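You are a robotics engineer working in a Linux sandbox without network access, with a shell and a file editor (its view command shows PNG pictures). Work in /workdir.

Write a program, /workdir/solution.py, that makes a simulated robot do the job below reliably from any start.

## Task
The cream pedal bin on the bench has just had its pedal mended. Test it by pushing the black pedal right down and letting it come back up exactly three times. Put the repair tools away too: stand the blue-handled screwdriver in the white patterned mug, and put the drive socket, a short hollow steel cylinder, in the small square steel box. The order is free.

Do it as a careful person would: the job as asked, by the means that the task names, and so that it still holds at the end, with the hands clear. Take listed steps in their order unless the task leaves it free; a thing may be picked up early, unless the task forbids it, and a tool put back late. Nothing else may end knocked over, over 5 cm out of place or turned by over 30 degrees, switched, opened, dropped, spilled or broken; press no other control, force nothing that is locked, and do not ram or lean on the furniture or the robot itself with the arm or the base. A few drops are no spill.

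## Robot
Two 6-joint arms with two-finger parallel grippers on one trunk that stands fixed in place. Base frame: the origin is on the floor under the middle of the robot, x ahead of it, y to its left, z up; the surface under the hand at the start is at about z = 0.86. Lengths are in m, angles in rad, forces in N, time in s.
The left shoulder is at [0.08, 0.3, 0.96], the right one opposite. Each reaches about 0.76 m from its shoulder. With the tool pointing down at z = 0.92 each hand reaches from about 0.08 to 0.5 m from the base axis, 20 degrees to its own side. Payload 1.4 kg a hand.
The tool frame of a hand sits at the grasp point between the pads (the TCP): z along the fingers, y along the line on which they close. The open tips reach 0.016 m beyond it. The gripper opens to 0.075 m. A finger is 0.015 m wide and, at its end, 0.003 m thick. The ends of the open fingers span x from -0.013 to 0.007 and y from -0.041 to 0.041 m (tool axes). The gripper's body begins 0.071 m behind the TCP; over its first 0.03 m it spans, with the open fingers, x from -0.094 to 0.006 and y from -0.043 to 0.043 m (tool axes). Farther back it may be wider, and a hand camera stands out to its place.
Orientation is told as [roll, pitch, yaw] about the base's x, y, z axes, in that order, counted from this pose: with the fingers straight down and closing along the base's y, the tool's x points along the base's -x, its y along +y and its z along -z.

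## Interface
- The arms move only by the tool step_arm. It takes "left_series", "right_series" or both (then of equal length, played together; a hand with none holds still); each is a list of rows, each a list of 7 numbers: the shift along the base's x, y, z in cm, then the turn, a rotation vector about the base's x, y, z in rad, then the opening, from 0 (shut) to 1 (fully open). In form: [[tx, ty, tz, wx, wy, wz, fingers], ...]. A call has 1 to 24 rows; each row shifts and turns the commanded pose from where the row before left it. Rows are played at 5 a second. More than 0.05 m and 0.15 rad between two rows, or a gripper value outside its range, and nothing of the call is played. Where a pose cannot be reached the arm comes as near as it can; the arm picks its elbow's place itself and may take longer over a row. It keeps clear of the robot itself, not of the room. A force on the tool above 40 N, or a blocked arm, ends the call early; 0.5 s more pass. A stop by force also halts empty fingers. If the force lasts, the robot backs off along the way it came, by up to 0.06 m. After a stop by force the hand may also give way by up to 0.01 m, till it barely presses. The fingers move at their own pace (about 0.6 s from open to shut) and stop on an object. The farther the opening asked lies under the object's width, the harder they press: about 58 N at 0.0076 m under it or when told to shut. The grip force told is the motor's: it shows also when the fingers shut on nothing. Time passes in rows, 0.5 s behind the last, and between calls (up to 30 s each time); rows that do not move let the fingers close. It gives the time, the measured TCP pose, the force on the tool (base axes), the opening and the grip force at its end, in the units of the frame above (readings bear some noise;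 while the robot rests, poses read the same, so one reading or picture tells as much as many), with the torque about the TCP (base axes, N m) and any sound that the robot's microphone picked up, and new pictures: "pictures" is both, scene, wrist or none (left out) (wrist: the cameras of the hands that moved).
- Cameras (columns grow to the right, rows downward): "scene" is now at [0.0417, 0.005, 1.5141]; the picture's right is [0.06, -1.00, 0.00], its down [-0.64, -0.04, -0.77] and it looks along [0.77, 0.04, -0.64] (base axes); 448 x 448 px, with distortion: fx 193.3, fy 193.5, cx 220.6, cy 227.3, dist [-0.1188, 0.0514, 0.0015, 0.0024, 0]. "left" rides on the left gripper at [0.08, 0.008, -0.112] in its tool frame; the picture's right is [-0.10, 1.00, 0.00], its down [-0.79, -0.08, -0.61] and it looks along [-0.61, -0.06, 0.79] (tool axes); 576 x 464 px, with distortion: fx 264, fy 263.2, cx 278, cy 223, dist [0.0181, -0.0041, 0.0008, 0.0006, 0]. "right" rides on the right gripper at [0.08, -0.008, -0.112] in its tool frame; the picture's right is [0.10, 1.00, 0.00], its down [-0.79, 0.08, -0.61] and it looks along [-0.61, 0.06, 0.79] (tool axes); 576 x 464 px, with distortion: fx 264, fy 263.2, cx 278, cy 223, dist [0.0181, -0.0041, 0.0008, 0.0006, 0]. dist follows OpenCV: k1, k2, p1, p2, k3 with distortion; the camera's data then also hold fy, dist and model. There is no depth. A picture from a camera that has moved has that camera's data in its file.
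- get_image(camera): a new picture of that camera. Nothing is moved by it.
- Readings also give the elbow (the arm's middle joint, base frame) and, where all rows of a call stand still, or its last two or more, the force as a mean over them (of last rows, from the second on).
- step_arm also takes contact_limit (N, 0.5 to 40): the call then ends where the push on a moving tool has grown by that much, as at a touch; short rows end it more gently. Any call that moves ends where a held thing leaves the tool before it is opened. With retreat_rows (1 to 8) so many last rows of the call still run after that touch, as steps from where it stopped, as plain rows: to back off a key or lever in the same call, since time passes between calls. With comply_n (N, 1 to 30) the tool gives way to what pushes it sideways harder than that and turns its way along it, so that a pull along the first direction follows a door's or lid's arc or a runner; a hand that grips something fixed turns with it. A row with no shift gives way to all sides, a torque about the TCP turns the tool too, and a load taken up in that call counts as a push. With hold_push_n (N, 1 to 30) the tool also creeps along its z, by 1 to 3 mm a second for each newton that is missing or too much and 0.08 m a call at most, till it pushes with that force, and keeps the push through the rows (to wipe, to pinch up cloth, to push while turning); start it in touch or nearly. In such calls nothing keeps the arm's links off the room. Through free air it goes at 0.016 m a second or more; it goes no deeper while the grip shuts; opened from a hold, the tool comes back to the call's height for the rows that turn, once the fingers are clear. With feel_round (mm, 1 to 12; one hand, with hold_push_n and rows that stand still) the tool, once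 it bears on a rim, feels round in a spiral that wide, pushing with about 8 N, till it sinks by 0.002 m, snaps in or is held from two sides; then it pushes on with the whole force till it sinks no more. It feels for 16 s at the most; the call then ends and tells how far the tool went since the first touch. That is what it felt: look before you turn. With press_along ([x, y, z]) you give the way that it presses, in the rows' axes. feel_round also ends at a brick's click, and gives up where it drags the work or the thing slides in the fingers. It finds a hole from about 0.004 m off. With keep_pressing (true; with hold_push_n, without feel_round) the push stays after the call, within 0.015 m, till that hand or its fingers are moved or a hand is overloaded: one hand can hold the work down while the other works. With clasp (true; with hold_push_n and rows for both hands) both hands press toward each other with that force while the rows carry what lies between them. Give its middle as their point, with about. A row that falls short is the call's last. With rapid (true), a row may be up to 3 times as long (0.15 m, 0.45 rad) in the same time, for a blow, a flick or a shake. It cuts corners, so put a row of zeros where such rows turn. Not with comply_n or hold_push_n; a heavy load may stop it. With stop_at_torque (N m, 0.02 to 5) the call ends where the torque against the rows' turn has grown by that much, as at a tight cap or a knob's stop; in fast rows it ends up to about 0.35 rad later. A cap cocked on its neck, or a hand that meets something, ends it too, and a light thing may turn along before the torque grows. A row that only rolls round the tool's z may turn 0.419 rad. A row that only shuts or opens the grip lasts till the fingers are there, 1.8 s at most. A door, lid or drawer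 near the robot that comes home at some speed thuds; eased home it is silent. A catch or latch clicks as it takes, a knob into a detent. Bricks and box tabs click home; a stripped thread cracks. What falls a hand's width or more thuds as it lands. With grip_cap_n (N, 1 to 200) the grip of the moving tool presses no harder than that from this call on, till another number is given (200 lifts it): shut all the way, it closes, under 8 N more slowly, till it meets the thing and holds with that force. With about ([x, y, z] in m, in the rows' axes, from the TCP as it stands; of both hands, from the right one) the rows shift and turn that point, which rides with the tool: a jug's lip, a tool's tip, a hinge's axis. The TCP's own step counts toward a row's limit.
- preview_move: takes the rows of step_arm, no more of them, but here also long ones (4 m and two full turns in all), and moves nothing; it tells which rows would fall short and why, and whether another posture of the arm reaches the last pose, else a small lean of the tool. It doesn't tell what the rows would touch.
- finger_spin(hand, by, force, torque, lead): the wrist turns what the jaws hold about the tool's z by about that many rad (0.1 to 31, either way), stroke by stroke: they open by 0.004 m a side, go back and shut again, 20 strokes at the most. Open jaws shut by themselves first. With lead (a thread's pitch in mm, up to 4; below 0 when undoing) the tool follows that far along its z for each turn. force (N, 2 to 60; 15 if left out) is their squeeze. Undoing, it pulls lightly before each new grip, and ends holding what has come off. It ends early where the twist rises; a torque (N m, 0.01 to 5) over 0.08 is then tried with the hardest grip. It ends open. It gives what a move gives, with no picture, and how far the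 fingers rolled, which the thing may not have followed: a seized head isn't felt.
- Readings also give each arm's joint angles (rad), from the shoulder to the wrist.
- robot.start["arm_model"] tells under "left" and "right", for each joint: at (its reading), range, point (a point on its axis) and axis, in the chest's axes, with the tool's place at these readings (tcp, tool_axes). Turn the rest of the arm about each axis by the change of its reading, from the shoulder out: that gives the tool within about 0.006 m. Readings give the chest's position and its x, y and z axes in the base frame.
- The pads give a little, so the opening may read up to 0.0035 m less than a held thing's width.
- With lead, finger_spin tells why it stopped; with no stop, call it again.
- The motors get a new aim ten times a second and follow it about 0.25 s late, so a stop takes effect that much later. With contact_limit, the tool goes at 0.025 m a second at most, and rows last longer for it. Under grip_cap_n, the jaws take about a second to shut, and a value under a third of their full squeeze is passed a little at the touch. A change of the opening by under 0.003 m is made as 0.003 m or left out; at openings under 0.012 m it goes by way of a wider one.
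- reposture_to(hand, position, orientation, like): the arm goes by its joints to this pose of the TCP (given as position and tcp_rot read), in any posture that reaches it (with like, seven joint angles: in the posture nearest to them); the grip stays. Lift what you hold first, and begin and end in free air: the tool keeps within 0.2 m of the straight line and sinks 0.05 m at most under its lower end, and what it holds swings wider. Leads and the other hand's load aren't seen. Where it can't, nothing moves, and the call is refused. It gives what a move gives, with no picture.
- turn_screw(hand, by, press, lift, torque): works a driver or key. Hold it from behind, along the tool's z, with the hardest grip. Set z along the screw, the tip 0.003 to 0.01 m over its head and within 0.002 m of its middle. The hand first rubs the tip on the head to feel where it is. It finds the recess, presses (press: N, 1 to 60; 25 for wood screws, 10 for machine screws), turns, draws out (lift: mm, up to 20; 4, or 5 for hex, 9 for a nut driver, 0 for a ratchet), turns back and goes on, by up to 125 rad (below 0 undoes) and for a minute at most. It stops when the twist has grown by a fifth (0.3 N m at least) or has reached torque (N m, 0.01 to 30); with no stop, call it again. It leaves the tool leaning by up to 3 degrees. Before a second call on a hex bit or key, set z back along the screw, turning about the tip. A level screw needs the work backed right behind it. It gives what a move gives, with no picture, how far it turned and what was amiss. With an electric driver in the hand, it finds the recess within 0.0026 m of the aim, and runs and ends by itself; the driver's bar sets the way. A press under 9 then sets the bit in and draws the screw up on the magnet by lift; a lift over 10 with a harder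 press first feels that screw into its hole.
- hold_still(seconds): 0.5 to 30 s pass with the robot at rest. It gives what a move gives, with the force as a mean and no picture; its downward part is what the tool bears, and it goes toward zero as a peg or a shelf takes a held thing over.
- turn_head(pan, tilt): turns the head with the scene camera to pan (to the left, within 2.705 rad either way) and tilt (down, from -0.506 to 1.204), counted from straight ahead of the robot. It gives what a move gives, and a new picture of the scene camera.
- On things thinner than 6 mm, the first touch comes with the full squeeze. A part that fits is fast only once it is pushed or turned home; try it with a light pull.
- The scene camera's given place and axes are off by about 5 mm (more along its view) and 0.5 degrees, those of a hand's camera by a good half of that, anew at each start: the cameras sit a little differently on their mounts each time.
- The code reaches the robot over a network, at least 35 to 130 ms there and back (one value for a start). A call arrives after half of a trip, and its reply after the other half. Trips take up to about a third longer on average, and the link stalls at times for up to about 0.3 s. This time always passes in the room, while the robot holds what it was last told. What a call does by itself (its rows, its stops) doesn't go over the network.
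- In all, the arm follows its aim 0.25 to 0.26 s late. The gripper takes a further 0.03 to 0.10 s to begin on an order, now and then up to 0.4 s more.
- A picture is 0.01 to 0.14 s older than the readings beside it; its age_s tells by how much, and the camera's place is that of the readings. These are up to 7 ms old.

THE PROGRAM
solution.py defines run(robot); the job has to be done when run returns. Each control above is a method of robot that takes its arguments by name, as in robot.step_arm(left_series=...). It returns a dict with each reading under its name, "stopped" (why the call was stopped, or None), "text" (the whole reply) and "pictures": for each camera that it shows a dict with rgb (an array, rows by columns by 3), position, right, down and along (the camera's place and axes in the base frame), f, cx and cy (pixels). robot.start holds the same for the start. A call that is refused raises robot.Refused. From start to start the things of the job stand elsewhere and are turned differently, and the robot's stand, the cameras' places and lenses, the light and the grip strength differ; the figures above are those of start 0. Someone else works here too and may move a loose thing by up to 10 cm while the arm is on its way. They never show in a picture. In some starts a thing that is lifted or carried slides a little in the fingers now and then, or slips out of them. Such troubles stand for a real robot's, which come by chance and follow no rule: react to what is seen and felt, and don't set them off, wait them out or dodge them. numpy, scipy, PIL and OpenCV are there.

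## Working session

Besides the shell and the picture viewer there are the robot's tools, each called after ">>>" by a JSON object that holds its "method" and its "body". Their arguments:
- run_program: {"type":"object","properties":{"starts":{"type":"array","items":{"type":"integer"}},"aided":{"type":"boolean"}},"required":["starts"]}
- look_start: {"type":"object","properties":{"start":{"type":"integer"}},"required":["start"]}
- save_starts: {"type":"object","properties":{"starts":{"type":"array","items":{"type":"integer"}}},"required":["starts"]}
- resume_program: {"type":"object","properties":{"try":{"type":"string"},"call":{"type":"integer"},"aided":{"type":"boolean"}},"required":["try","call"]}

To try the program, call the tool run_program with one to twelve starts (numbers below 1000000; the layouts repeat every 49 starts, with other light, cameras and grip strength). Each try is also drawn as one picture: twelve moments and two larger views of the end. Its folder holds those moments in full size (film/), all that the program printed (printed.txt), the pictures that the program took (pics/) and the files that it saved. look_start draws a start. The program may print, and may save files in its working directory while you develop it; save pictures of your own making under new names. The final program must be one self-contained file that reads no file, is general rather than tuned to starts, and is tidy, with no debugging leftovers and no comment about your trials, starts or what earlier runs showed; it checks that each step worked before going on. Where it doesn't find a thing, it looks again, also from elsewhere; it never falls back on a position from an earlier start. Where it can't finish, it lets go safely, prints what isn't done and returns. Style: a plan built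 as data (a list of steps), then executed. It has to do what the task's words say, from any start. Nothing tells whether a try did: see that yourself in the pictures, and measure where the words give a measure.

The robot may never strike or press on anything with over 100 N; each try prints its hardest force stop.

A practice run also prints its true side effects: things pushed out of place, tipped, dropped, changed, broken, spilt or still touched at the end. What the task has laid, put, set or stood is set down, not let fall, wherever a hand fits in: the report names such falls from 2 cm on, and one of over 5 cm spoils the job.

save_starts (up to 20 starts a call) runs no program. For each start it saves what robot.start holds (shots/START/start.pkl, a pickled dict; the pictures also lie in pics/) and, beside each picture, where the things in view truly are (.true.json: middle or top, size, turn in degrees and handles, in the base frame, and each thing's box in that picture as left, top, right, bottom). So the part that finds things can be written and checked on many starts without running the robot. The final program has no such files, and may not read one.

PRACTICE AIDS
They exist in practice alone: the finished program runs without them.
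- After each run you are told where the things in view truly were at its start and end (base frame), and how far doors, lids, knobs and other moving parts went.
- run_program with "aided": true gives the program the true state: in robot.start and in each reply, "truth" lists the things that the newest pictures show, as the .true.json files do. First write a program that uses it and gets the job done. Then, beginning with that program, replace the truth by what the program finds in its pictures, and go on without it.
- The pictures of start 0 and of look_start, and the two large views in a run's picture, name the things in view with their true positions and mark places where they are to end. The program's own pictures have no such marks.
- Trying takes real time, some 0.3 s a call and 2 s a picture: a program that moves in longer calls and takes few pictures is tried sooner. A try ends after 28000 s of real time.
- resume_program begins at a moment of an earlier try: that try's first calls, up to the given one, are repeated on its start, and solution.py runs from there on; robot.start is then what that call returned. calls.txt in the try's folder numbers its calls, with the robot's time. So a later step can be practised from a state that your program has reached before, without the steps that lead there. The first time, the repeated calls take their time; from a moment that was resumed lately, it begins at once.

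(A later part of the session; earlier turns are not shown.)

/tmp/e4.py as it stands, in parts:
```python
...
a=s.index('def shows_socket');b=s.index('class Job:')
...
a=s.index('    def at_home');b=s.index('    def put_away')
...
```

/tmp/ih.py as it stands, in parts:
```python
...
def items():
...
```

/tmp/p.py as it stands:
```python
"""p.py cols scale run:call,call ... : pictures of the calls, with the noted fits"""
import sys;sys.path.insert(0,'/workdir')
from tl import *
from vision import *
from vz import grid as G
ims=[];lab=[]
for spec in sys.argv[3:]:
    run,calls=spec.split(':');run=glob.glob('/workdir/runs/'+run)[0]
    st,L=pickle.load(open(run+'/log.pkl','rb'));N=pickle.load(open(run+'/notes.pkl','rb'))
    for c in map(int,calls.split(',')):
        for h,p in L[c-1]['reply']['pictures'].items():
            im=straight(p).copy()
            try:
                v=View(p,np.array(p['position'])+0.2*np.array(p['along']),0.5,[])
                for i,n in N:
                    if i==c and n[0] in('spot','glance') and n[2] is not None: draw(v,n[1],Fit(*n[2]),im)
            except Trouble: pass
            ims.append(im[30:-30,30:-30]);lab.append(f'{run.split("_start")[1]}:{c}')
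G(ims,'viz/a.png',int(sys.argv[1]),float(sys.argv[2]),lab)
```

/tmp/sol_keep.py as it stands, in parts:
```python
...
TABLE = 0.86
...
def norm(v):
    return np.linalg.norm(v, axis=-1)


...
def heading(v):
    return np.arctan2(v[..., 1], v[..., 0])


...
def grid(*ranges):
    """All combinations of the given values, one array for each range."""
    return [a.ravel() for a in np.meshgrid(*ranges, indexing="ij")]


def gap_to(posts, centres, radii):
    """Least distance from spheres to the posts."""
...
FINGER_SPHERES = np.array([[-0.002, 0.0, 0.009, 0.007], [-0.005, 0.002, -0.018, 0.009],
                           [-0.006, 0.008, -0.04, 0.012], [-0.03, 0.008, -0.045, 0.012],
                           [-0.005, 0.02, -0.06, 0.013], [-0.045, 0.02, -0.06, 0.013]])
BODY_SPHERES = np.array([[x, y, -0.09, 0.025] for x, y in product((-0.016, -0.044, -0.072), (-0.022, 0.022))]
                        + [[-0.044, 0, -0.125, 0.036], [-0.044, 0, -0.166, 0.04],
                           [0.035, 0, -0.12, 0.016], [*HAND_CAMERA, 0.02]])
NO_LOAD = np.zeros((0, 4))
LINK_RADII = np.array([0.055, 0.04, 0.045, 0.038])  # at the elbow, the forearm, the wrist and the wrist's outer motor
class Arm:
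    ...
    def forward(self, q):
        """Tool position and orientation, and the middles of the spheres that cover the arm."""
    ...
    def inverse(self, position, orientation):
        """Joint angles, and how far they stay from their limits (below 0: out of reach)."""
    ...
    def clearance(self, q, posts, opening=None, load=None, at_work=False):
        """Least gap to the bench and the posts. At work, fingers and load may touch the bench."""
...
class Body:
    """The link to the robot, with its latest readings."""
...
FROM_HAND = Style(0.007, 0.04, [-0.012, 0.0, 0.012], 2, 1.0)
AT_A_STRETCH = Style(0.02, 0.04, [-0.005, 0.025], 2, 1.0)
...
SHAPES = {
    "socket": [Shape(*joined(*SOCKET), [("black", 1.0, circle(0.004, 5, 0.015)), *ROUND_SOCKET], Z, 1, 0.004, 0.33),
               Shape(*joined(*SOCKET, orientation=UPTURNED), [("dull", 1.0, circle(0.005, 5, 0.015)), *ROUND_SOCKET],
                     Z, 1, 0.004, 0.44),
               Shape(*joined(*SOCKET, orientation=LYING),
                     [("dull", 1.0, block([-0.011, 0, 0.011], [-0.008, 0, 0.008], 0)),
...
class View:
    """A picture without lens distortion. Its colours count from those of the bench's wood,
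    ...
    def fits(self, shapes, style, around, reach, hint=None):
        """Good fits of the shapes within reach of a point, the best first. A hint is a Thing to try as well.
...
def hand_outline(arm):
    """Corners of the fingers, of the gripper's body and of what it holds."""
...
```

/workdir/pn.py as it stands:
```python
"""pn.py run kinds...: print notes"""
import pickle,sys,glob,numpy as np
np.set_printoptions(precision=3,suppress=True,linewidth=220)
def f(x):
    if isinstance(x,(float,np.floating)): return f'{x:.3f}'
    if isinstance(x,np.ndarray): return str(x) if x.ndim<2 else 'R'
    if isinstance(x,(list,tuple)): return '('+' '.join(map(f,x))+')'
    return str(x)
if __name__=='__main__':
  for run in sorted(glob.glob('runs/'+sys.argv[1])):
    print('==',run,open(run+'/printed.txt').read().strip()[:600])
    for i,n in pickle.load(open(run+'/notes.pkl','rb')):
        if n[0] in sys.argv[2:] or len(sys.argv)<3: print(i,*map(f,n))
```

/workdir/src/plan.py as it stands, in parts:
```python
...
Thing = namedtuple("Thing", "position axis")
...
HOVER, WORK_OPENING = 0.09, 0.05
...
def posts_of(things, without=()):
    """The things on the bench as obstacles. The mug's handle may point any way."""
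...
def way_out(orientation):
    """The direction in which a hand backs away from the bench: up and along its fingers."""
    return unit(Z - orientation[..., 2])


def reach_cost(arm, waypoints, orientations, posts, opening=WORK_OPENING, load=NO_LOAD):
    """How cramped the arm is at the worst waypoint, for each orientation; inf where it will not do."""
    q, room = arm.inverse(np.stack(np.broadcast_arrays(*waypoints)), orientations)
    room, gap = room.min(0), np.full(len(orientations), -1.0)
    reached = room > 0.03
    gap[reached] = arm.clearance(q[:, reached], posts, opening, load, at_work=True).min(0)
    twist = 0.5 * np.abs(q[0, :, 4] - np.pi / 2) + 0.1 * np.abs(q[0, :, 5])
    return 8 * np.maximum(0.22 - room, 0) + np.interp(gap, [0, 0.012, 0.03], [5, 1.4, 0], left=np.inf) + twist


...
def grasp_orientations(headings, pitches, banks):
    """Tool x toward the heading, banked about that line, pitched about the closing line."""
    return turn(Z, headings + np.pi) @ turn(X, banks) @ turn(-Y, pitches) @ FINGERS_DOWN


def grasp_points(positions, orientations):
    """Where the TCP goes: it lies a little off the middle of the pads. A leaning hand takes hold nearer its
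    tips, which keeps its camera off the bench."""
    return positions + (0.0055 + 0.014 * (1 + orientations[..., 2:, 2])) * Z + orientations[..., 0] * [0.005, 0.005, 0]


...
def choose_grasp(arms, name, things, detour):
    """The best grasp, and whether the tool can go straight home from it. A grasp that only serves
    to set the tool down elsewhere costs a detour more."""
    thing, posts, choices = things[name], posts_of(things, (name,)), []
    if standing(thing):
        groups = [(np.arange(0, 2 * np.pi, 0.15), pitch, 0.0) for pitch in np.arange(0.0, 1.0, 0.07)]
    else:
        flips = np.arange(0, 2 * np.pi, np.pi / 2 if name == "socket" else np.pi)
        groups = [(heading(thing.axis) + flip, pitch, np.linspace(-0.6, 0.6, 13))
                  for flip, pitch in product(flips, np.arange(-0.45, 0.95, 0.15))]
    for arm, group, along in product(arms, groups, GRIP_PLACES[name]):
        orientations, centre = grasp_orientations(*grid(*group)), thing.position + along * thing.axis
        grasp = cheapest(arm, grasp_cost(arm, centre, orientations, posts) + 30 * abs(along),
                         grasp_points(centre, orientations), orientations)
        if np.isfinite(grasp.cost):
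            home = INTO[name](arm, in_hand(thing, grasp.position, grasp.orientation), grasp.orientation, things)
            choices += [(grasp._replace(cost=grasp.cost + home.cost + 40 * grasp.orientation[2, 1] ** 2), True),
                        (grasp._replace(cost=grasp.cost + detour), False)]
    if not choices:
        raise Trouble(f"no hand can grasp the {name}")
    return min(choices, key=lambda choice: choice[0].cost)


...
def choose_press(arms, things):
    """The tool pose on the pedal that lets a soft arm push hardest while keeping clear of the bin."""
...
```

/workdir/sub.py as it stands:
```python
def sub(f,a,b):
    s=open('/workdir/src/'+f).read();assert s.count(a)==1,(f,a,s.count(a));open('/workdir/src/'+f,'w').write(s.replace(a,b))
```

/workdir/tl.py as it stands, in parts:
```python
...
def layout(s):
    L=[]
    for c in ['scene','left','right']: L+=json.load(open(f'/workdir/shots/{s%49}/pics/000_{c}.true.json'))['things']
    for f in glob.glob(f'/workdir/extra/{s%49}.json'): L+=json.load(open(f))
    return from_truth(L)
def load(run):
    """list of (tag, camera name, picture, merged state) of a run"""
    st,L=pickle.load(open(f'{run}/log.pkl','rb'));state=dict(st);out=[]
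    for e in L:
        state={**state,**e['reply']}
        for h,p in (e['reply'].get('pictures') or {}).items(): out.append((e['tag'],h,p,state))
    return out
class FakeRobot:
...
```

>>> {"method": "run_program", "body": {"starts": [1057,1041,1032,1059,1062,1069,1048,1045,1055,1056], "aided": true}}

```text
start 1057: the program ran to its end; ended at 192 s after 150 calls; force stops 0; side effects: none; picture: runs/042_start1057/film.png
truly, at the start (base frame, m): pedal middle [0.635, -0.05, 0.899], turned to -0.0 degrees (shut 0.0, open 6.0); 70 mm blue screwdriver middle [0.469, 0.124, 0.873], turned -178.0 degrees; 19 mm drive socket middle [0.62, -0.149, 0.875], turned -35.0 degrees; steel back box top [0.536, -0.268, 0.863], turned 165.0 degrees; steel back box middle [0.536, -0.268, 0.872], turned 165.0 degrees; patterned mug middle [0.514, 0.262, 0.913], turned 169.0 degrees; stud finder middle [0.46, 0.57, 0.874], turned -80.0 degrees; voltage pen middle [0.696, -0.388, 0.87], turned 85.0 degrees
truly, at the end (base frame, m): pedal middle [0.635, -0.05, 0.899], turned to -0.0 degrees (shut 0.0, open 6.0); 70 mm blue screwdriver middle [0.54, 0.255, 0.951], turned 109.0 degrees; 19 mm drive socket middle [0.538, -0.27, 0.879], turned -44.0 degrees; steel back box top [0.536, -0.268, 0.863], turned 165.0 degrees; stud finder switch middle [0.458, 0.57, 0.893], turned to -0.0 degrees (shut 0.0, open 40.0); stud finder middle [0.46, 0.57, 0.874], turned -80.0 degrees; patterned mug middle [0.514, 0.262, 0.913], turned 169.0 degrees
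truly, parts that move: pedal turns from 0 (shut) to 6 (open) degrees: -0 at the start, -0 to 6.5 on the way, -0 at the end; stud finder switch turns from 0 (shut) to 40 (open) degrees: -0 at the start, -0 to -0 on the way, -0 at the end; pedal bin lid turns from 0 (shut) to 94 (open) degrees: -0 at the start, -0 to 26.9 on the way, -0 at the end; voltage pen switch turns from 0 (shut) to 40 (open) degrees: -0 at the start, -0 to -0 on the way, -0 at the end
All done.

start 1041: the program ran to its end; ended at 188 s after 152 calls; force stops 0; side effects: none; picture: runs/042_start1041/film.png
truly, at the start (base frame, m): pedal middle [0.6, 0.13, 0.899], turned to -0.0 degrees (shut 0.0, open 6.0); 70 mm blue screwdriver middle [0.5, 0.248, 0.873], turned -171.0 degrees; 19 mm drive socket middle [0.614, -0.027, 0.875], turned 91.0 degrees; steel back box top [0.486, 0.013, 0.863], turned 61.0 degrees; patterned mug middle [0.603, 0.446, 0.913], turned 91.0 degrees; voltage pen middle [0.661, -0.208, 0.87], turned 85.0 degrees; steel back box middle [0.486, 0.013, 0.872], turned 61.0 degrees; pedal bin middle [0.75, 0.13, 1.032], turned -90.0 degrees
truly, at the end (base frame, m): pedal middle [0.6, 0.13, 0.899], turned to -0.0 degrees (shut 0.0, open 6.0); 70 mm blue screwdriver middle [0.615, 0.422, 0.943], turned -178.0 degrees; 19 mm drive socket middle [0.493, 0.022, 0.879], turned 102.0 degrees; steel back box top [0.486, 0.013, 0.863], turned 61.0 degrees; stud finder middle [0.51, 0.62, 0.874], turned -80.0 degrees; extractor nozzle middle [0.451, 0.927, 0.889], turned 1.0 degrees; patterned mug middle [0.602, 0.446, 0.913], turned 91.0 degrees
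truly, parts that move: pedal turns from 0 (shut) to 6 (open) degrees: -0 at the start, -0 to 6.5 on the way, -0 at the end; pedal bin lid turns from 0 (shut) to 94 (open) degrees: -0 at the start, -0 to 22.3 on the way, -0 at the end; stud finder switch turns from 0 (shut) to 40 (open) degrees: -0 at the start, -0 to -0 on the way, -0 at the end; wall screw slides from 0 (shut) to 20 (open) mm: 0 at the start, 0 to 0 on the way, 0 at the end
All done.

start 1032: the program ran to its end; ended at 177 s after 129 calls; force stops 0; side effects: none; picture: runs/042_start1032/film.png
truly, at the start (base frame, m): pedal middle [0.6, 0.071, 0.899], turned to -0.0 degrees (shut 0.0, open 6.0); 70 mm blue screwdriver middle [0.459, 0.23, 0.873], turned 127.0 degrees; 19 mm drive socket middle [0.481, -0.124, 0.875], turned 79.0 degrees; steel back box top [0.486, -0.214, 0.863], turned -176.0 degrees; steel back box middle [0.486, -0.214, 0.872], turned -176.0 degrees; patterned mug middle [0.557, 0.424, 0.913], turned 77.0 degrees; voltage pen middle [0.661, -0.267, 0.87], turned 85.0 degrees; stud finder middle [0.51, 0.57, 0.874], turned -80.0 degrees; pedal bin middle [0.75, 0.071, 1.032], turned -90.0 degrees
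truly, at the end (base frame, m): pedal middle [0.6, 0.071, 0.899], turned to -0.0 degrees (shut 0.0, open 6.0); 70 mm blue screwdriver middle [0.565, 0.405, 0.943], turned 164.0 degrees; 19 mm drive socket middle [0.491, -0.217, 0.879], turned 51.0 degrees; steel back box top [0.488, -0.216, 0.863], turned -176.0 degrees; stud finder middle [0.51, 0.57, 0.874], turned -80.0 degrees; extractor nozzle middle [0.451, 0.877, 0.889], turned 1.0 degrees; patterned mug middle [0.557, 0.424, 0.913], turned 77.0 degrees
truly, parts that move: pedal turns from 0 (shut) to 6 (open) degrees: -0 at the start, -0 to 6.5 on the way, -0 at the end; pedal bin lid turns from 0 (shut) to 94 (open) degrees: -0 at the start, -0 to 21.9 on the way, -0 at the end; voltage pen switch turns from 0 (shut) to 40 (open) degrees: -0 at the start, -0 to -0 on the way, -0 at the end; stud finder switch turns from 0 (shut) to 40 (open) degrees: -0 at the start, -0 to -0 on the way, -0 at the end
All done.

start 1059: the program ran to its end; ended at 179 s after 126 calls; force stops 2, the hardest at 40 N; side effects: none; picture: runs/042_start1059/film.png
truly, at the start (base frame, m): pedal middle [0.559, 0.05, 0.899], turned to -0.0 degrees (shut 0.0, open 6.0); 70 mm blue screwdriver middle [0.448, 0.214, 0.873], turned -142.0 degrees; 19 mm drive socket middle [0.424, -0.037, 0.875], turned 86.0 degrees; steel back box top [0.512, -0.151, 0.863], turned -24.0 degrees; steel back box middle [0.512, -0.151, 0.872], turned -24.0 degrees; voltage pen middle [0.62, -0.288, 0.87], turned 85.0 degrees; patterned mug middle [0.697, 0.277, 0.913], turned 18.0 degrees; pedal bin middle [0.709, 0.05, 1.032], turned -90.0 degrees
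truly, at the end (base frame, m): pedal middle [0.559, 0.05, 0.899], turned to -0.0 degrees (shut 0.0, open 6.0); 70 mm blue screwdriver middle [0.688, 0.262, 0.942], turned 141.0 degrees; site mug top [0.679, 0.271, 0.866], turned 18.0 degrees; 19 mm drive socket middle [0.508, -0.154, 0.879], turned 71.0 degrees; steel back box top [0.512, -0.15, 0.863], turned -25.0 degrees; stud finder middle [0.41, 0.67, 0.874], turned -80.0 degrees
truly, parts that move: pedal turns from 0 (shut) to 6 (open) degrees: -0 at the start, -0 to 6.5 on the way, -0 at the end; pedal bin lid turns from 0 (shut) to 94 (open) degrees: -0 at the start, -0 to 25.9 on the way, -0 at the end; stud finder switch turns from 0 (shut) to 40 (open) degrees: -0 at the start, -0 to -0 on the way, -0 at the end; voltage pen switch turns from 0 (shut) to 40 (open) degrees: -0 at the start, -0 to -0 on the way, -0 at the end; wall screw slides from 0 (shut) to 20 (open) mm: 0 at the start, 0 to 0 on the way, 0 at the end
first press of the pedal: stopped in row 17 (left hand): the force on the tool passed its limit at 40 N (the readings are from after the stop); the commanded pose is now the measured one
second press of the pedal: stopped in row 17 (left hand): the force on the tool passed its limit at 40 N (the readings are from after the stop); the commanded pose is now the measured one
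All done.

start 1062: the program ran to its end; ended at 159 s after 127 calls; force stops 0; side effects: none; picture: runs/042_start1062/film.png
truly, at the start (base frame, m): pedal middle [0.484, -0.554, 0.899], turned to -0.0 degrees (shut 0.0, open 6.0); 70 mm blue screwdriver middle [0.472, -0.269, 0.873], turned -118.0 degrees; site mug top [0.659, -0.433, 0.866], turned 22.0 degrees; 19 mm drive socket middle [0.234, -0.566, 0.875], turned 23.0 degrees; steel back box top [0.394, -0.746, 0.863], turned 115.0 degrees; steel back box middle [0.394, -0.746, 0.872], turned 115.0 degrees; voltage pen middle [0.288, -0.836, 0.87], turned 40.0 degrees; pedal bin middle [0.59, -0.66, 1.032], turned -135.0 degrees
truly, at the end (base frame, m): pedal middle [0.484, -0.554, 0.899], turned to -0.0 degrees (shut 0.0, open 6.0); 70 mm blue screwdriver middle [0.671, -0.432, 0.943], turned 180.0 degrees; site mug top [0.659, -0.433, 0.866], turned 22.0 degrees; 19 mm drive socket middle [0.396, -0.749, 0.879], turned 39.0 degrees; steel back box top [0.394, -0.746, 0.863], turned 115.0 degrees
truly, parts that move: pedal turns from 0 (shut) to 6 (open) degrees: -0 at the start, -0 to 6.5 on the way, -0 at the end; voltage pen switch turns from 0 (shut) to 40 (open) degrees: -0 at the start, -0 to -0 on the way, -0 at the end; pedal bin lid turns from 0 (shut) to 94 (open) degrees: -0 at the start, -0 to 26.9 on the way, -0 at the end; stud finder switch turns from 0 (shut) to 40 (open) degrees: -0 at the start, -0 to -0 on the way, -0 at the end; wall screw slides from 0 (shut) to 20 (open) mm: 0 at the start, 0 to 0 on the way, 0 at the end
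All done.

start 1069: the program ran to its end; ended at 170 s after 127 calls; force stops 0; side effects: none; picture: runs/042_start1069/film.png
truly, at the start (base frame, m): pedal middle [0.684, -0.1, 0.899], turned to -0.0 degrees (shut 0.0, open 6.0); 70 mm blue screwdriver middle [0.454, 0.169, 0.873], turned 98.0 degrees; site mug top [0.708, 0.163, 0.866], turned 129.0 degrees; 19 mm drive socket middle [0.568, -0.051, 0.875], turned -41.0 degrees; steel back box top [0.586, -0.276, 0.863], turned -28.0 degrees; steel back box middle [0.586, -0.276, 0.872], turned -28.0 degrees; stud finder switch middle [0.508, 0.52, 0.893], turned to -0.0 degrees (shut 0.0, open 40.0); stud finder middle [0.51, 0.52, 0.874], turned -80.0 degrees; patterned mug middle [0.696, 0.177, 0.913], turned 129.0 degrees; voltage pen middle [0.745, -0.438, 0.87], turned 85.0 degrees; voltage pen switch middle [0.74, -0.491, 0.884], turned to -0.0 degrees (shut 0.0, open 40.0)
truly, at the end (base frame, m): pedal middle [0.684, -0.1, 0.899], turned to -0.0 degrees (shut 0.0, open 6.0); 70 mm blue screwdriver middle [0.718, 0.158, 0.943], turned 154.0 degrees; 19 mm drive socket middle [0.59, -0.276, 0.879], turned -58.0 degrees; steel back box top [0.586, -0.276, 0.863], turned -28.0 degrees; stud finder middle [0.51, 0.52, 0.874], turned -80.0 degrees; extractor nozzle middle [0.451, 0.827, 0.889], turned 1.0 degrees; laser stand crank middle [0.578, 0.82, 1.023], turned to -0.0 degrees (shut 0.0, open 1080.0)
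truly, parts that move: pedal turns from 0 (shut) to 6 (open) degrees: -0 at the start, -0 to 6.5 on the way, -0 at the end; stud finder switch turns from 0 (shut) to 40 (open) degrees: -0 at the start, -0 to -0 on the way, -0 at the end; voltage pen switch turns from 0 (shut) to 40 (open) degrees: -0 at the start, -0 to -0 on the way, -0 at the end; laser stand crank turns from 0 (shut) to 1080 (open) degrees: -0 at the start, -0 to -0 on the way, -0 at the end; pedal bin lid turns from 0 (shut) to 94 (open) degrees: -0 at the start, -0 to 16.1 on the way, -0 at the end; wall screw slides from 0 (shut) to 20 (open) mm: 0 at the start, 0 to 0 on the way, 0 at the end
All done.

start 1048: the program ran to its end; ended at 234 s after 155 calls; force stops 0; side effects: none; picture: runs/042_start1048/film.png
truly, at the start (base frame, m): pedal middle [0.75, -0.037, 0.899], turned to -0.0 degrees (shut 0.0, open 6.0); 70 mm blue screwdriver middle [0.578, 0.166, 0.873], turned 114.0 degrees; site mug top [0.647, 0.327, 0.866], turned 102.0 degrees; 19 mm drive socket middle [0.68, -0.014, 0.875], turned 146.0 degrees; steel back box top [0.582, -0.279, 0.863], turned 85.0 degrees; steel back box middle [0.582, -0.279, 0.872], turned 85.0 degrees; patterned mug middle [0.643, 0.345, 0.913], turned 102.0 degrees; stud finder middle [0.66, 0.62, 0.874], turned -80.0 degrees; voltage pen middle [0.811, -0.375, 0.87], turned 85.0 degrees; voltage pen switch middle [0.806, -0.428, 0.884], turned to -0.0 degrees (shut 0.0, open 40.0)
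truly, at the end (base frame, m): pedal middle [0.75, -0.037, 0.899], turned to -0.0 degrees (shut 0.0, open 6.0); 70 mm blue screwdriver middle [0.628, 0.335, 0.949], turned -33.0 degrees; site mug top [0.648, 0.327, 0.866], turned 103.0 degrees; 19 mm drive socket middle [0.68, -0.014, 0.875], turned 146.0 degrees; steel back box top [0.582, -0.279, 0.863], turned 85.0 degrees
truly, parts that move: pedal turns from 0 (shut) to 6 (open) degrees: -0 at the start, -0 to 6.5 on the way, -0 at the end; voltage pen switch turns from 0 (shut) to 40 (open) degrees: -0 at the start, -0 to -0 on the way, -0 at the end; pedal bin lid turns from 0 (shut) to 94 (open) degrees: -0 at the start, -0 to 36 on the way, -0 at the end; stud finder switch turns from 0 (shut) to 40 (open) degrees: -0 at the start, -0 to -0 on the way, -0 at the end
put the socket in the box: no hand can grasp the socket
put the socket in the box: no hand can grasp the socket
put the socket in the box: no hand can grasp the socket
put the socket in the box: no hand can grasp the socket
put the socket in the box: no hand can grasp the socket
second press of the pedal: no hand can work at the pedal
Not done: put the socket in the box

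start 1045: the program ran to its end; ended at 191 s after 147 calls; force stops 0; side effects: none; picture: runs/042_start1045/film.png
truly, at the start (base frame, m): pedal middle [0.642, -0.05, 0.899], turned to -0.0 degrees (shut 0.0, open 6.0); 70 mm blue screwdriver middle [0.551, 0.205, 0.873], turned 128.0 degrees; 19 mm drive socket middle [0.524, -0.268, 0.875], turned -51.0 degrees; steel back box top [0.536, -0.192, 0.863], turned 98.0 degrees; steel back box middle [0.536, -0.192, 0.872], turned 98.0 degrees; voltage pen middle [0.703, -0.388, 0.87], turned 85.0 degrees; voltage pen switch middle [0.698, -0.441, 0.884], turned to -0.0 degrees (shut 0.0, open 40.0); stud finder middle [0.61, 0.57, 0.874], turned -80.0 degrees; patterned mug middle [0.732, 0.192, 0.913], turned 27.0 degrees
truly, at the end (base frame, m): pedal middle [0.642, -0.05, 0.899], turned to -0.0 degrees (shut 0.0, open 6.0); 70 mm blue screwdriver middle [0.726, 0.18, 0.943], turned 157.0 degrees; 19 mm drive socket middle [0.544, -0.193, 0.879], turned -71.0 degrees; steel back box top [0.536, -0.192, 0.863], turned 98.0 degrees; stud finder middle [0.61, 0.57, 0.874], turned -80.0 degrees
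truly, parts that move: pedal turns from 0 (shut) to 6 (open) degrees: -0 at the start, -0 to 6.5 on the way, -0 at the end; voltage pen switch turns from 0 (shut) to 40 (open) degrees: -0 at the start, -0 to -0 on the way, -0 at the end; pedal bin lid turns from 0 (shut) to 94 (open) degrees: -0 at the start, -0 to 17.9 on the way, -0 at the end; stud finder switch turns from 0 (shut) to 40 (open) degrees: -0 at the start, -0 to -0 on the way, -0 at the end; wall screw slides from 0 (shut) to 20 (open) mm: 0 at the start, 0 to 0 on the way, 0 at the end
All done.

start 1055: the program ran to its end; ended at 150 s after 124 calls; force stops 0; side effects: none; picture: runs/042_start1055/film.png
truly, at the start (base frame, m): pedal middle [0.449, 0.47, 0.899], turned to -0.0 degrees (shut 0.0, open 6.0); 70 mm blue screwdriver middle [0.233, 0.498, 0.873], turned -150.0 degrees; site mug top [0.295, 0.769, 0.866], turned -51.0 degrees; 19 mm drive socket middle [0.484, 0.337, 0.875], turned 130.0 degrees; steel back box top [0.525, 0.15, 0.863], turned 51.0 degrees; patterned mug middle [0.307, 0.754, 0.913], turned -51.0 degrees; stud finder middle [-0.007, 0.799, 0.874], turned -35.0 degrees; pedal bin middle [0.555, 0.576, 1.032], turned -45.0 degrees
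truly, at the end (base frame, m): pedal middle [0.449, 0.47, 0.899], turned to -0.0 degrees (shut 0.0, open 6.0); 70 mm blue screwdriver middle [0.296, 0.776, 0.951], turned 125.0 degrees; site mug top [0.295, 0.769, 0.866], turned -51.0 degrees; 19 mm drive socket middle [0.524, 0.147, 0.879], turned 102.0 degrees; steel back box top [0.525, 0.15, 0.863], turned 51.0 degrees; stud finder middle [-0.007, 0.799, 0.874], turned -35.0 degrees
truly, parts that move: pedal turns from 0 (shut) to 6 (open) degrees: -0 at the start, -0 to 6.5 on the way, -0 at the end; pedal bin lid turns from 0 (shut) to 94 (open) degrees: -0 at the start, -0 to 38.7 on the way, -0 at the end; wall screw slides from 0 (shut) to 20 (open) mm: 0 at the start, 0 to 0 on the way, 0 at the end
All done.

start 1056: the program ran to its end; ended at 197 s after 155 calls; force stops 0; side effects: none; picture: runs/042_start1056/film.png
truly, at the start (base frame, m): pedal middle [0.465, -0.536, 0.899], turned to -0.0 degrees (shut 0.0, open 6.0); 70 mm blue screwdriver middle [0.561, -0.176, 0.873], turned 21.0 degrees; site mug top [0.711, -0.407, 0.866], turned 156.0 degrees; 19 mm drive socket middle [0.406, -0.431, 0.875], turned -83.0 degrees; steel back box middle [0.319, -0.657, 0.872], turned -131.0 degrees; voltage pen middle [0.27, -0.818, 0.87], turned 40.0 degrees; pedal bin middle [0.571, -0.642, 1.032], turned -135.0 degrees
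truly, at the end (base frame, m): pedal middle [0.465, -0.536, 0.899], turned to -0.0 degrees (shut 0.0, open 6.0); 70 mm blue screwdriver middle [0.699, -0.402, 0.943], turned -28.0 degrees; 19 mm drive socket middle [0.321, -0.659, 0.879], turned -139.0 degrees; steel back box top [0.319, -0.657, 0.863], turned -131.0 degrees
truly, parts that move: pedal turns from 0 (shut) to 6 (open) degrees: -0 at the start, -0 to 6.5 on the way, -0 at the end; pedal bin lid turns from 0 (shut) to 94 (open) degrees: -0 at the start, -0 to 32.7 on the way, -0 at the end; voltage pen switch turns from 0 (shut) to 40 (open) degrees: -0 at the start, -0 to -0 on the way, -0 at the end; stud finder switch turns from 0 (shut) to 40 (open) degrees: -0 at the start, -0 to -0 on the way, -0 at the end; wall screw slides from 0 (shut) to 20 (open) mm: 0 at the start, 0 to 0 on the way, 0 at the end
All done.
```

```bash
cd /workdir && export OMP_NUM_THREADS=1 OPENBLAS_NUM_THREADS=1 && python pn.py '042_start1048' glance spot choice | grep 'pedal\|socket' | cut -c1-160 | head -60; python pn.py '042_start1059' stroke push released lid| cut -c1-220;  python - <<'E'
import pickle
st,L=pickle.load(open('/workdir/runs/042_start1059/log.pkl','rb'))
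for i,e in enumerate(L):
    if e['reply'].get('stopped'): print(i+1,e['reply']['left_position'],L[i-2]['reply'].get('left_position'),e['reply']['left_force'],e['reply'].get('heard'))
E
```

```text
== runs/042_start1048 put the socket in the box: no hand can grasp the socket
put the socket in the box: no hand can grasp the socket
put the socket in the box: no hand can grasp the socket
put the socket in the box: no hand can grasp the socket
put the socket in the box: no hand can grasp the socket
second press of the pedal: no hand can work at the pedal
Not done: put the socket in the box
4 glance pedal (0.435 [ 0.751 -0.028  0.904] R 0)
4 glance socket None
5 glance pedal (0.435 [ 0.75  -0.03   0.904] R 0)
5 glance socket None
6 glance pedal (0.436 [ 0.751 -0.028  0.904] R 0)
6 glance socket None
8 glance pedal (0.448 [ 0.744 -0.02   0.904] R 0)
8 glance socket (0.351 [0.681 0.001 0.875] R 0)
10 glance pedal (0.431 [ 0.751 -0.027  0.904] R 0)
10 glance socket None
11 glance pedal (0.433 [ 0.751 -0.028  0.904] R 0)
11 glance socket None
13 glance pedal (0.445 [ 0.744 -0.02   0.904] R 0)
13 glance socket (0.358 [0.681 0.001 0.875] R 0)
16 glance pedal (0.430 [ 0.752 -0.028  0.904] R 0)
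16 glance socket None
17 glance pedal (0.429 [ 0.751 -0.028  0.904] R 0)
17 glance socket None
19 glance pedal (0.443 [ 0.744 -0.021  0.904] R 0)
19 glance socket None
21 glance pedal (0.433 [ 0.752 -0.036  0.904] R 0)
21 glance socket (0.394 [ 0.683 -0.014  0.875] R 0)
24 glance pedal (0.432 [ 0.75  -0.029  0.904] R 0)
24 glance socket None
25 glance pedal (0.431 [ 0.752 -0.028  0.904] R 0)
25 glance socket None
27 glance pedal (0.456 [ 0.744 -0.02   0.904] R 0)
27 glance socket (0.363 [0.682 0.001 0.875] R 0)
30 glance pedal (0.427 [ 0.75  -0.032  0.904] R 0)
30 glance socket (0.335 [ 0.685 -0.006  0.875] R 0)
32 glance pedal (0.433 [ 0.749 -0.032  0.904] R 0)
32 glance socket (0.337 [ 0.685 -0.006  0.875] R 0)
34 glance pedal (0.434 [ 0.75  -0.032  0.904] R 0)
34 glance socket None
34 choice pedal (6.553 right [ 0.733 -0.037  0.915] R)
36 spot pedal (0.459 [ 0.755 -0.033  0.92 ] R 0)
38 spot pedal (0.415 [ 0.752 -0.034  0.92 ] R 0)
52 glance socket None
52 choice pedal (6.711 right [ 0.734 -0.039  0.914] R)
54 spot pedal (0.411 [ 0.799 -0.023  0.903] R 0)
59 glance pedal (0.430 [ 0.75  -0.033  0.904] R 0)
59 glance socket (0.341 [ 0.685 -0.006  0.875] R 0)
59 choice pedal (6.547 right [ 0.732 -0.037  0.915] R)
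61 spot pedal (0.468 [ 0.756 -0.034  0.92 ] R 0)
63 spot pedal (0.431 [ 0.755 -0.035  0.918] R 0)
76 glance socket None
76 choice pedal (6.720 right [ 0.737 -0.04   0.914] R)
78 spot pedal (0.449 [ 0.754 -0.033  0.922] R 0)
80 spot pedal (0.433 [ 0.752 -0.032  0.921] R 0)
94 glance socket None
122 glance pedal (0.439 [ 0.75  -0.032  0.904] R 0)
122 glance socket None
134 glance pedal (0.441 [ 0.75  -0.029  0.904] R 0)
== runs/042_start1059 first press of the pedal: stopped in row 17 (left hand): the force on the tool passed its limit at 40 N (the readings are from after the stop); the commanded pose is now the measured one
second press of the pedal: stopped in row 17 (left hand): the force on the tool passed its limit at 40 N (the readings are from after the stop); the commanded pose is now the measured one
All done.
48 stroke 18.500 7.400 [ 0.625  0.816  1.043  0.834  1.846 -1.082] [ 0.005  0.117  0.061  0.045 -0.163  0.024]
55 lid 0.527
66 stroke 18.500 7.400 [ 0.618  0.812  1.046  0.836  1.841 -1.082] [ 0.005  0.117  0.061  0.045 -0.162  0.024]
73 lid 0.522
84 stroke 18.500 7.400 [ 0.624  0.812  1.039  0.856  1.843 -1.08 ] [ 0.005  0.116  0.06   0.039 -0.162  0.023]
85 push [-0.    -0.002 -0.031] [ 0.001  0.046  0.026  0.015 -0.058  0.008] click
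86 lid -1.062
88 released clickthud
89 lid 0.691
49 [0.5512, 0.0482, 0.8938] [0.5483, 0.0492, 0.9194] [2.8, -2.3, 1.3] click
67 [0.5516, 0.0522, 0.8943] [0.5491, 0.053, 0.9197] [-0.7, -0.6, 1.0] click
```

```bash
cd /workdir && export OMP_NUM_THREADS=1 OPENBLAS_NUM_THREADS=1 && python /tmp/p.py 3 0.8 042_start1048:36,54,61; cat > /tmp/f3.py <<'E'
import sys;sys.path.insert(0,'/workdir')
from tl import *
import plan
st=pickle.load(open('shots/0/start.pkl','rb'));b=Body(FakeRobot(st))
def ok(T,n):
    if n=='pedal': return choose_press(b.arms,T).cost
    try: return choose_grasp(b.arms,n,T,4)[0].cost
    except Trouble: return np.inf
for s in map(int,sys.argv[1:]):
  T0=layout(s)
  for n in('pedal','socket','screwdriver'):
    o=[]
    for d in ([0,0],[0.012,0],[0,0.012],[0,-0.012],[0.025,0],[0.04,0]):
        T=dict(T0);u=-T0['pedal'].axis;v=np.cross(Z,u);T[n]=T[n]._replace(position=T[n].position+d[0]*u+d[1]*v)
        o.append(round(float(ok(T,n)),1))
    if max(o)>7: print(s,n,T0[n].position.round(3),o)
E
time python /tmp/f3.py $(seq 0 48)
```

```text
7 screwdriver [0.606 0.199 0.873] [7.3, 8.2, 7.2, 7.3, 9.8, 12.0]
10 socket [ 0.545 -0.041  0.875] [0.7, 1.5, 1.0, 0.3, 3.5, inf]
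10 screwdriver [0.527 0.088 0.873] [3.6, 5.7, 3.2, 5.6, 6.0, 7.1]
13 screwdriver [0.474 0.258 0.873] [7.2, 8.4, 6.9, 7.4, 10.2, inf]
19 pedal [ 0.75  -0.037  0.904] [6.7, 7.1, 7.7, 6.2, 8.1, 11.0]
19 socket [ 0.68  -0.014  0.875] [7.5, inf, inf, 6.8, inf, inf]
31 socket [ 0.545 -0.066  0.875] [0.5, 1.2, 0.9, 0.2, 3.2, inf]
32 screwdriver [0.436 0.252 0.873] [6.1, 6.6, 6.5, 5.8, 6.9, 7.5]
41 pedal [ 0.734 -0.05   0.904] [5.8, 5.9, 5.9, 5.8, 6.5, 7.3]
43 pedal [ 0.734 -0.05   0.904] [6.8, 7.1, 6.5, 7.0, 8.7, 11.9]
46 socket [0.501 0.07  0.875] [2.0, 4.4, 2.3, 1.5, inf, inf]
real	1m27.257s
user	1m21.935s
sys	0m4.547s
```

View /workdir/viz/a.png

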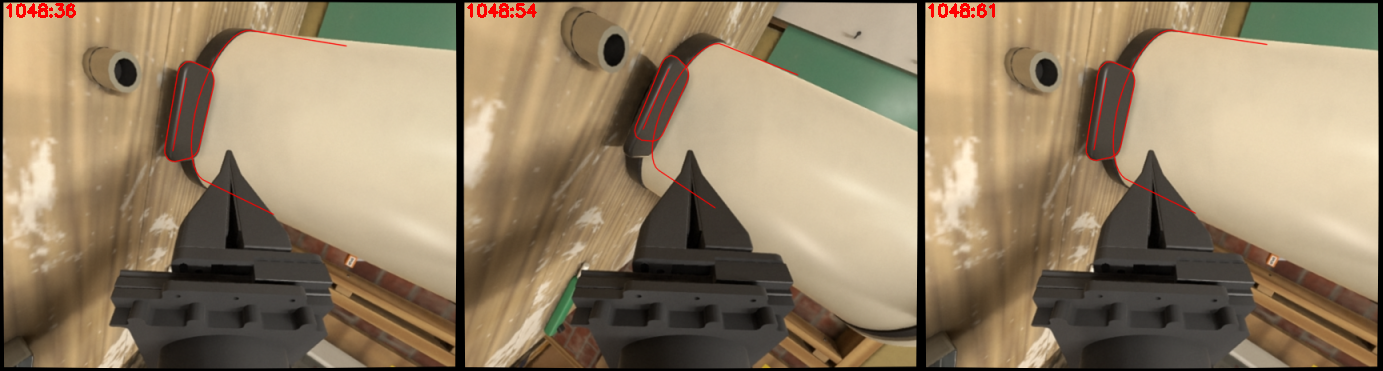

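```bash
cd /workdir && export OMP_NUM_THREADS=1 OPENBLAS_NUM_THREADS=1 && cat > /tmp/f4.py <<'E'
import sys;sys.path.insert(0,'/workdir')
from tl import *
np.set_printoptions(precision=3,suppress=True,linewidth=200)
st=pickle.load(open('shots/0/start.pkl','rb'));b=Body(FakeRobot(st))
T=layout(19)
for pos in ([0.68,-0.014],[0.685,-0.006],[0.692,0.0],[0.705,-0.014]):
  T['socket']=Thing(np.r_[pos,0.875],Z);posts=posts_of(T,('socket',));print(pos)
  for arm in b.arms:
    O=grasp_orientations(*grid(np.arange(0,6.28,0.05),np.arange(0,1.2,0.02),0.0));P=grasp_points(T['socket'].position,O)
    q,room=arm.inverse(np.stack([P,P+HOVER*way_out(O),P+0.05*Z]),O);room=room.min(0)
    k=np.where(room>-0.05)[0];gap=arm.clearance(q[:,k],posts,0.05,NO_LOAD,True).min(0)
    for lim in (0.03,0.0,-0.05):
        m=room[k]>lim
        if m.any():
            j=np.argmax(np.where(m,gap,-1));p,R,links=arm.forward(q[0,k[j]])
            fin=FINGER_SPHERES+[0,0.025,0,0];S=np.vstack([BODY_SPHERES,fin,fin*[1,-1,1,1]]);C=np.vstack([links,p+S[:,:3]@R.T]);r=np.r_[LINK_RADII,S[:,3]]
            g=gap_to(posts,C[:,None],r[:,None]);h=(C[:,2]-TABLE-r)[:14]
            print('  ',arm.name,lim,'gap',round(gap[j],4),'room',round(room[k[j]],3),'tilt',round(np.arccos(-R[2,2]),2),'az',round(heading(R[:,2]),2),'post',g.argmin(),g.min().round(3),'bench',h.argmin(),h.min().round(3),q[0,k[j]])
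E
python /tmp/f4.py; cat > /tmp/f5.py <<'E'
import sys;sys.path.insert(0,'/workdir')
from tl import *
from job import *
np.set_printoptions(precision=3,suppress=True,linewidth=200)
st,L=pickle.load(open('runs/042_start1048/log.pkl','rb'));state=dict(st)
for e in L[:54]: state.update(e['reply'])
arm=Body(FakeRobot(state)).arms[1];hint=Thing(np.array([0.752,-0.034,0.904]),-X)
v=View(L[53]['reply']['pictures']['right'],hint.position,0.1,hand_outline(arm))
for style in (FROM_HAND,AT_A_STRETCH):
  for f in v.fits(SHAPES['pedal'],style,hint.position,0.13,hint): print(round(f.score,3),f.position,f.orientation[:,0],f.orientation[:,2])
  print()
E
python /tmp/f5.py
```

```text
[0.68, -0.014]
   left 0.03 gap -0.0049 room 0.062 tilt 1.04 az -0.34 post 14 0.027 bench 13 -0.005 [0.496 1.124 0.793 0.19  1.704 0.079]
   left 0.0 gap -0.0024 room 0.002 tilt 1.02 az -0.49 post 14 0.023 bench 13 -0.002 [ 0.464  1.135  0.76   0.227  1.547 -0.014]
   left -0.05 gap -0.0024 room 0.002 tilt 1.02 az -0.49 post 14 0.023 bench 13 -0.002 [ 0.464  1.135  0.76   0.227  1.547 -0.014]
   right 0.03 gap 0.0026 room 0.056 tilt 0.98 az 0.31 post 20 0.024 bench 13 0.003 [0.458 1.098 0.804 0.265 1.695 0.083]
   right 0.0 gap 0.0026 room 0.056 tilt 0.98 az 0.31 post 20 0.024 bench 13 0.003 [0.458 1.098 0.804 0.265 1.695 0.083]
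   right -0.05 gap 0.0052 room -0.025 tilt 0.96 az 0.36 post 20 0.023 bench 13 0.005 [0.447 1.115 0.759 0.31  1.643 0.051]
[0.685, -0.006]
   left 0.03 gap -0.0049 room 0.037 tilt 1.04 az -0.59 post 13 0.012 bench 13 -0.005 [ 0.426  1.132  0.777  0.198  1.428 -0.084]
   left 0.0 gap -0.0049 room 0.002 tilt 1.04 az -0.64 post 13 0.006 bench 13 -0.005 [ 0.415  1.142  0.756  0.215  1.376 -0.116]
   left -0.05 gap -0.0024 room -0.039 tilt 1.02 az -0.54 post 13 0.019 bench 13 -0.002 [ 0.437  1.146  0.736  0.241  1.482 -0.055]
   right 0.03 gap -0.0024 room 0.033 tilt 1.02 az 0.26 post 20 0.02 bench 13 -0.002 [0.478 1.123 0.78  0.23  1.757 0.116]
   right 0.0 gap 0.0001 room 0.004 tilt 1.0 az 0.46 post 20 0.017 bench 13 0.0 [ 0.436  1.125  0.766  0.251  1.552 -0.012]
   right -0.05 gap 0.0001 room -0.005 tilt 1.0 az 0.51 post 20 0.016 bench 13 0.0 [ 0.425  1.127  0.76   0.255  1.501 -0.045]
[0.692, 0.0]
   left 0.03 gap -0.0074 room 0.037 tilt 1.06 az -0.59 post 13 0.003 bench 13 -0.007 [ 0.411  1.142  0.772  0.175  1.413 -0.089]
   left 0.0 gap -0.0074 room 0.037 tilt 1.06 az -0.59 post 13 0.003 bench 13 -0.007 [ 0.411  1.142  0.772  0.175  1.413 -0.089]
   left -0.05 gap -0.0049 room -0.015 tilt 1.04 az -0.49 post 13 0.016 bench 13 -0.005 [ 0.433  1.15   0.744  0.208  1.52  -0.03 ]
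   right 0.03 gap -0.0074 room 0.045 tilt 1.06 az 0.31 post 20 0.012 bench 13 -0.007 [0.473 1.139 0.777 0.171 1.714 0.081]
   right 0.0 gap -0.0074 room 0.011 tilt 1.06 az 0.26 post 20 0.013 bench 13 -0.007 [0.483 1.15  0.756 0.187 1.767 0.111]
   right -0.05 gap -0.0049 room -0.013 tilt 1.04 az 0.41 post 20 0.01 bench 13 -0.005 [0.451 1.149 0.746 0.207 1.607 0.021]
[0.705, -0.014]
   left 0.03 gap -0.0197 room 0.063 tilt 1.16 az -0.59 post 14 -0.003 bench 13 -0.02 [ 0.421  1.184  0.762  0.041  1.414 -0.069]
   left 0.0 gap -0.0173 room 0.008 tilt 1.14 az -0.54 post 14 -0.001 bench 13 -0.017 [ 0.433  1.193  0.73   0.081  1.472 -0.046]
   left -0.05 gap -0.0173 room 0.008 tilt 1.14 az -0.54 post 14 -0.001 bench 13 -0.017 [ 0.433  1.193  0.73   0.081  1.472 -0.046]
   right 0.03 gap -0.0099 room 0.031 tilt 1.08 az 0.36 post 20 -0.003 bench 13 -0.01 [0.43  1.155 0.762 0.146 1.634 0.034]
   right 0.0 gap -0.0099 room 0.012 tilt 1.08 az 0.31 post 20 -0.002 bench 13 -0.01 [0.441 1.16  0.75  0.155 1.688 0.063]
   right -0.05 gap -0.0099 room -0.02 tilt 1.08 az 0.26 post 20 -0.001 bench 13 -0.01 [0.452 1.17  0.731 0.169 1.742 0.092]
0.415 [ 0.799 -0.023  0.903] [-0.987 -0.061 -0.147] [-0.147  0.011  0.989]
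0.412 [ 0.801 -0.023  0.902] [-0.987 -0.065 -0.146] [-0.147  0.005  0.989]
0.444 [ 0.753 -0.033  0.922] [-0.998 -0.03  -0.046] [-0.046 -0.001  0.999]
0.442 [ 0.754 -0.033  0.922] [-0.998 -0.034 -0.044] [-0.044 -0.005  0.999]
0.41 [ 0.761 -0.033  0.919] [-0.997 -0.04  -0.065] [-0.065  0.014  0.998]
0.368 [ 0.795 -0.047  0.905] [-0.968 -0.217 -0.127] [-0.12  -0.044  0.992]
0.368 [ 0.794 -0.047  0.905] [-0.968 -0.218 -0.125] [-0.118 -0.046  0.992]

0.444 [ 0.753 -0.033  0.923] [-0.998 -0.029 -0.047] [-0.047 -0.002  0.999]
0.443 [ 0.753 -0.033  0.922] [-0.998 -0.031 -0.046] [-0.046 -0.003  0.999]
0.439 [ 0.752 -0.033  0.923] [-0.999 -0.023 -0.034] [-0.034  0.007  0.999]
0.435 [ 0.752 -0.033  0.923] [-0.999 -0.021 -0.037] [-0.037  0.005  0.999]
0.41 [ 0.797 -0.024  0.904] [-0.988 -0.055 -0.147] [-0.148  0.021  0.989]
```

```bash
cd /workdir && export OMP_NUM_THREADS=1 OPENBLAS_NUM_THREADS=1 && cat > /tmp/e9.py <<'E'
import sys;sys.path.insert(0,'/workdir')
from sub import sub
sub('plan.py','''    """How cramped the arm is at the worst waypoint, for each orientation; inf where it will not do."""''',
'''    """How cramped the arm is at the worst waypoint, for each orientation; inf where it will not do.
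    The spheres are generous, so a slight overlap serves as a last resort."""''')
sub('plan.py','''    return 8 * np.maximum(0.22 - room, 0) + np.interp(gap, [0, 0.012, 0.03], [5, 1.4, 0], left=np.inf) + twist''',
'''    squeeze = np.interp(gap, [-0.011, 0, 0.012, 0.03], [25, 5, 1.4, 0], left=np.inf)
    return 8 * np.maximum(0.22 - room, 0) + squeeze + twist''')
sub('plan.py','''        groups = [(np.arange(0, 2 * np.pi, 0.15), pitch, 0.0) for pitch in np.arange(0.0, 1.0, 0.07)]''',
'''        pitches = np.r_[np.arange(0.0, 0.9, 0.07), np.arange(0.89, 1.1, 0.03)]
        groups = [(np.arange(0, 2 * np.pi, 0.1), pitch, 0.0) for pitch in pitches]''')
E
python /tmp/e9.py; cat > /tmp/lf.py <<'E'
import sys;sys.path.insert(0,'/workdir')
from tl import *
from job import *
part=int(sys.argv[1]);out=[]
for run in sorted(glob.glob('/workdir/runs/0[34]*/notes.pkl'))[part::2]:
    s=int(run[:-10].split('start')[1]);N=pickle.load(open(run,'rb'));st,L=pickle.load(open(run.replace('notes','log'),'rb'))
    if not run.split('/')[-2][:3] in('030','031','032','033','034','042'): continue
    T=layout(s);states=[];state=dict(st)
    for e in L: state={**state,**e['reply']};states.append(state)
    prev=None;count=0
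    for i,n in N:
        if n[0]=='choice': prev=n[1];continue
        if n[0]=='spot' and n[1]==prev=='pedal' and n[2] is not None:
            prev=None;count+=1
            if count>2: continue
            (h,p),=L[i-1]['reply']['pictures'].items();arm=[a for a in Body(FakeRobot(states[i-1])).arms if a.name==h][0]
            hint=T['pedal'];v=View(p,hint.position,0.1,hand_outline(arm))
            out.append((run[14:-10],i,hint,[(f.score,f.position,f.orientation) for f in v.fits(SHAPES['pedal'],FROM_HAND,hint.position,0.13,hint)]))
pickle.dump([(a,b,tuple(c),d) for a,b,c,d in out],open(f'/tmp/lf{part}.pkl','wb'))
E
(python /tmp/lf.py 0 & python /tmp/lf.py 1; wait); python /tmp/f3.py 19 46 13 10
```

```text
19 pedal [ 0.75  -0.037  0.904] [6.7, 7.1, 7.7, 6.2, 8.1, 11.0]
19 socket [ 0.68  -0.014  0.875] [7.5, 17.6, 10.4, 6.3, inf, inf]
46 socket [0.501 0.07  0.875] [2.0, 4.4, 2.4, 1.4, 17.4, inf]
13 screwdriver [0.474 0.258 0.873] [7.2, 8.4, 6.9, 7.4, 10.2, 18.5]
10 socket [ 0.545 -0.041  0.875] [0.7, 1.5, 1.0, 0.3, 3.4, 8.6]
10 screwdriver [0.527 0.088 0.873] [3.6, 5.7, 3.2, 5.6, 6.0, 7.1]Traceback (most recent call last):
  File "/tmp/lf.py", line 6, in <module>
    s=int(run[:-10].split('start')[1]);N=pickle.load(open(run,'rb'));st,L=pickle.load(open(run.replace('notes','log'),'rb'))
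                                                                                      ~~~~^^^^^^^^^^^^^^^^^^^^^^^^^^^^^^^^^
FileNotFoundError: [Errno 2] No such file or directory: '/workdir/runs/031_start995/log.pkl'
Traceback (most recent call last):
  File "/tmp/lf.py", line 6, in <module>
    s=int(run[:-10].split('start')[1]);N=pickle.load(open(run,'rb'));st,L=pickle.load(open(run.replace('notes','log'),'rb'))
                                                                                      ~~~~^^^^^^^^^^^^^^^^^^^^^^^^^^^^^^^^^
FileNotFoundError: [Errno 2] No such file or directory: '/workdir/runs/031_start997/log.pkl'
```

```bash
cd /workdir && export OMP_NUM_THREADS=1 OPENBLAS_NUM_THREADS=1 && sed -i "s#runs/0\[34\]\*/notes.pkl'))\[part::2\]:#runs/0[34]*/log.pkl'))[part::2]:\n    run=run.replace('log.pkl','notes.pkl')#" /tmp/lf.py && (python /tmp/lf.py 0 & python /tmp/lf.py 1; wait); python - <<'E'
import pickle,numpy as np
np.set_printoptions(precision=3,suppress=True,linewidth=200)
D=pickle.load(open('/tmp/lf0.pkl','rb'))+pickle.load(open('/tmp/lf1.pkl','rb'));print(len(D))
for name,m in dict(old=lambda s,dz,l:s*np.exp(-(dz/0.055)**2),lean=lambda s,dz,l:s*np.exp(-(dz/0.055)**2-(l/0.25)**2),both=lambda s,dz,l:s*np.exp(-((dz-0.008)/0.055)**2-(l/0.25)**2)).items():
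    R=[];E=[]
    for run,i,(p,ax),F in D:
        M=[(m(s,pos[2]-0.904,np.arccos(O[2,2])),np.linalg.norm((pos-p)[:2]),pos[2]-0.904,np.arccos(O[2,2])) for s,pos,O in F]
        good=max([x for x in M if x[1]<0.028],default=(0,0,0,0));bad=max([x for x in M if x[1]>=0.028],default=(0,0,0,0));R.append((bad[0]/max(good[0],1e-3),run,i,np.array(bad),np.array(good)));E.append(max(M)[1:])
    R.sort(key=lambda r:-r[0]);print(name,np.percentile(E,[0,50,95,100],axis=0).T.round(3).tolist())
    for r in R[:5]: print('  ',round(r[0],2),*r[1:])
E
```

```text
122
old [[0.0, 0.007, 0.015, 0.053], [-0.014, 0.0, 0.011, 0.016], [0.001, 0.039, 0.094, 0.147]]
   1.03 042_start1048 54 [ 0.408  0.053 -0.002  0.144] [0.397 0.004 0.018 0.047]
   0.99 042_start1048 36 [ 0.418  0.045 -0.009  0.147] [0.423 0.007 0.015 0.052]
   0.8 033_start1016 40 [ 0.245  0.03  -0.012  0.038] [0.307 0.015 0.008 0.115]
   0.77 033_start1016 43 [ 0.21   0.036 -0.019  0.035] [0.271 0.02  0.005 0.147]
   0.0 030_start1006 39 [0 0 0 0] [0.479 0.005 0.    0.016]
lean [[0.001, 0.006, 0.014, 0.019], [-0.016, 0.001, 0.015, 0.023], [0.001, 0.027, 0.069, 0.104]]
   0.98 033_start1016 43 [ 0.206  0.036 -0.019  0.035] [0.21  0.009 0.018 0.081]
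   0.95 033_start1016 40 [ 0.239  0.03  -0.012  0.038] [0.252 0.007 0.018 0.057]
   0.76 042_start1048 54 [ 0.292  0.053 -0.002  0.144] [0.383 0.004 0.018 0.047]
   0.73 042_start1048 36 [ 0.297  0.046 -0.01   0.143] [0.406 0.007 0.015 0.05 ]
   0.0 030_start1006 39 [0 0 0 0] [0.478 0.005 0.    0.012]
both [[0.001, 0.006, 0.012, 0.015], [-0.014, 0.002, 0.018, 0.025], [0.001, 0.029, 0.059, 0.081]]
   0.81 033_start1016 40 [ 0.219  0.03  -0.012  0.038] [0.272 0.007 0.018 0.057]
   0.8 033_start1016 43 [ 0.182  0.036 -0.019  0.035] [0.227 0.009 0.018 0.081]
   0.69 042_start1048 54 [ 0.284  0.051 -0.002  0.142] [0.413 0.004 0.018 0.047]
   0.64 042_start1048 36 [ 0.275  0.046 -0.01   0.143] [0.431 0.007 0.015 0.05 ]
   0.0 030_start1006 39 [0 0 0 0] [0.47  0.005 0.001 0.015]
```

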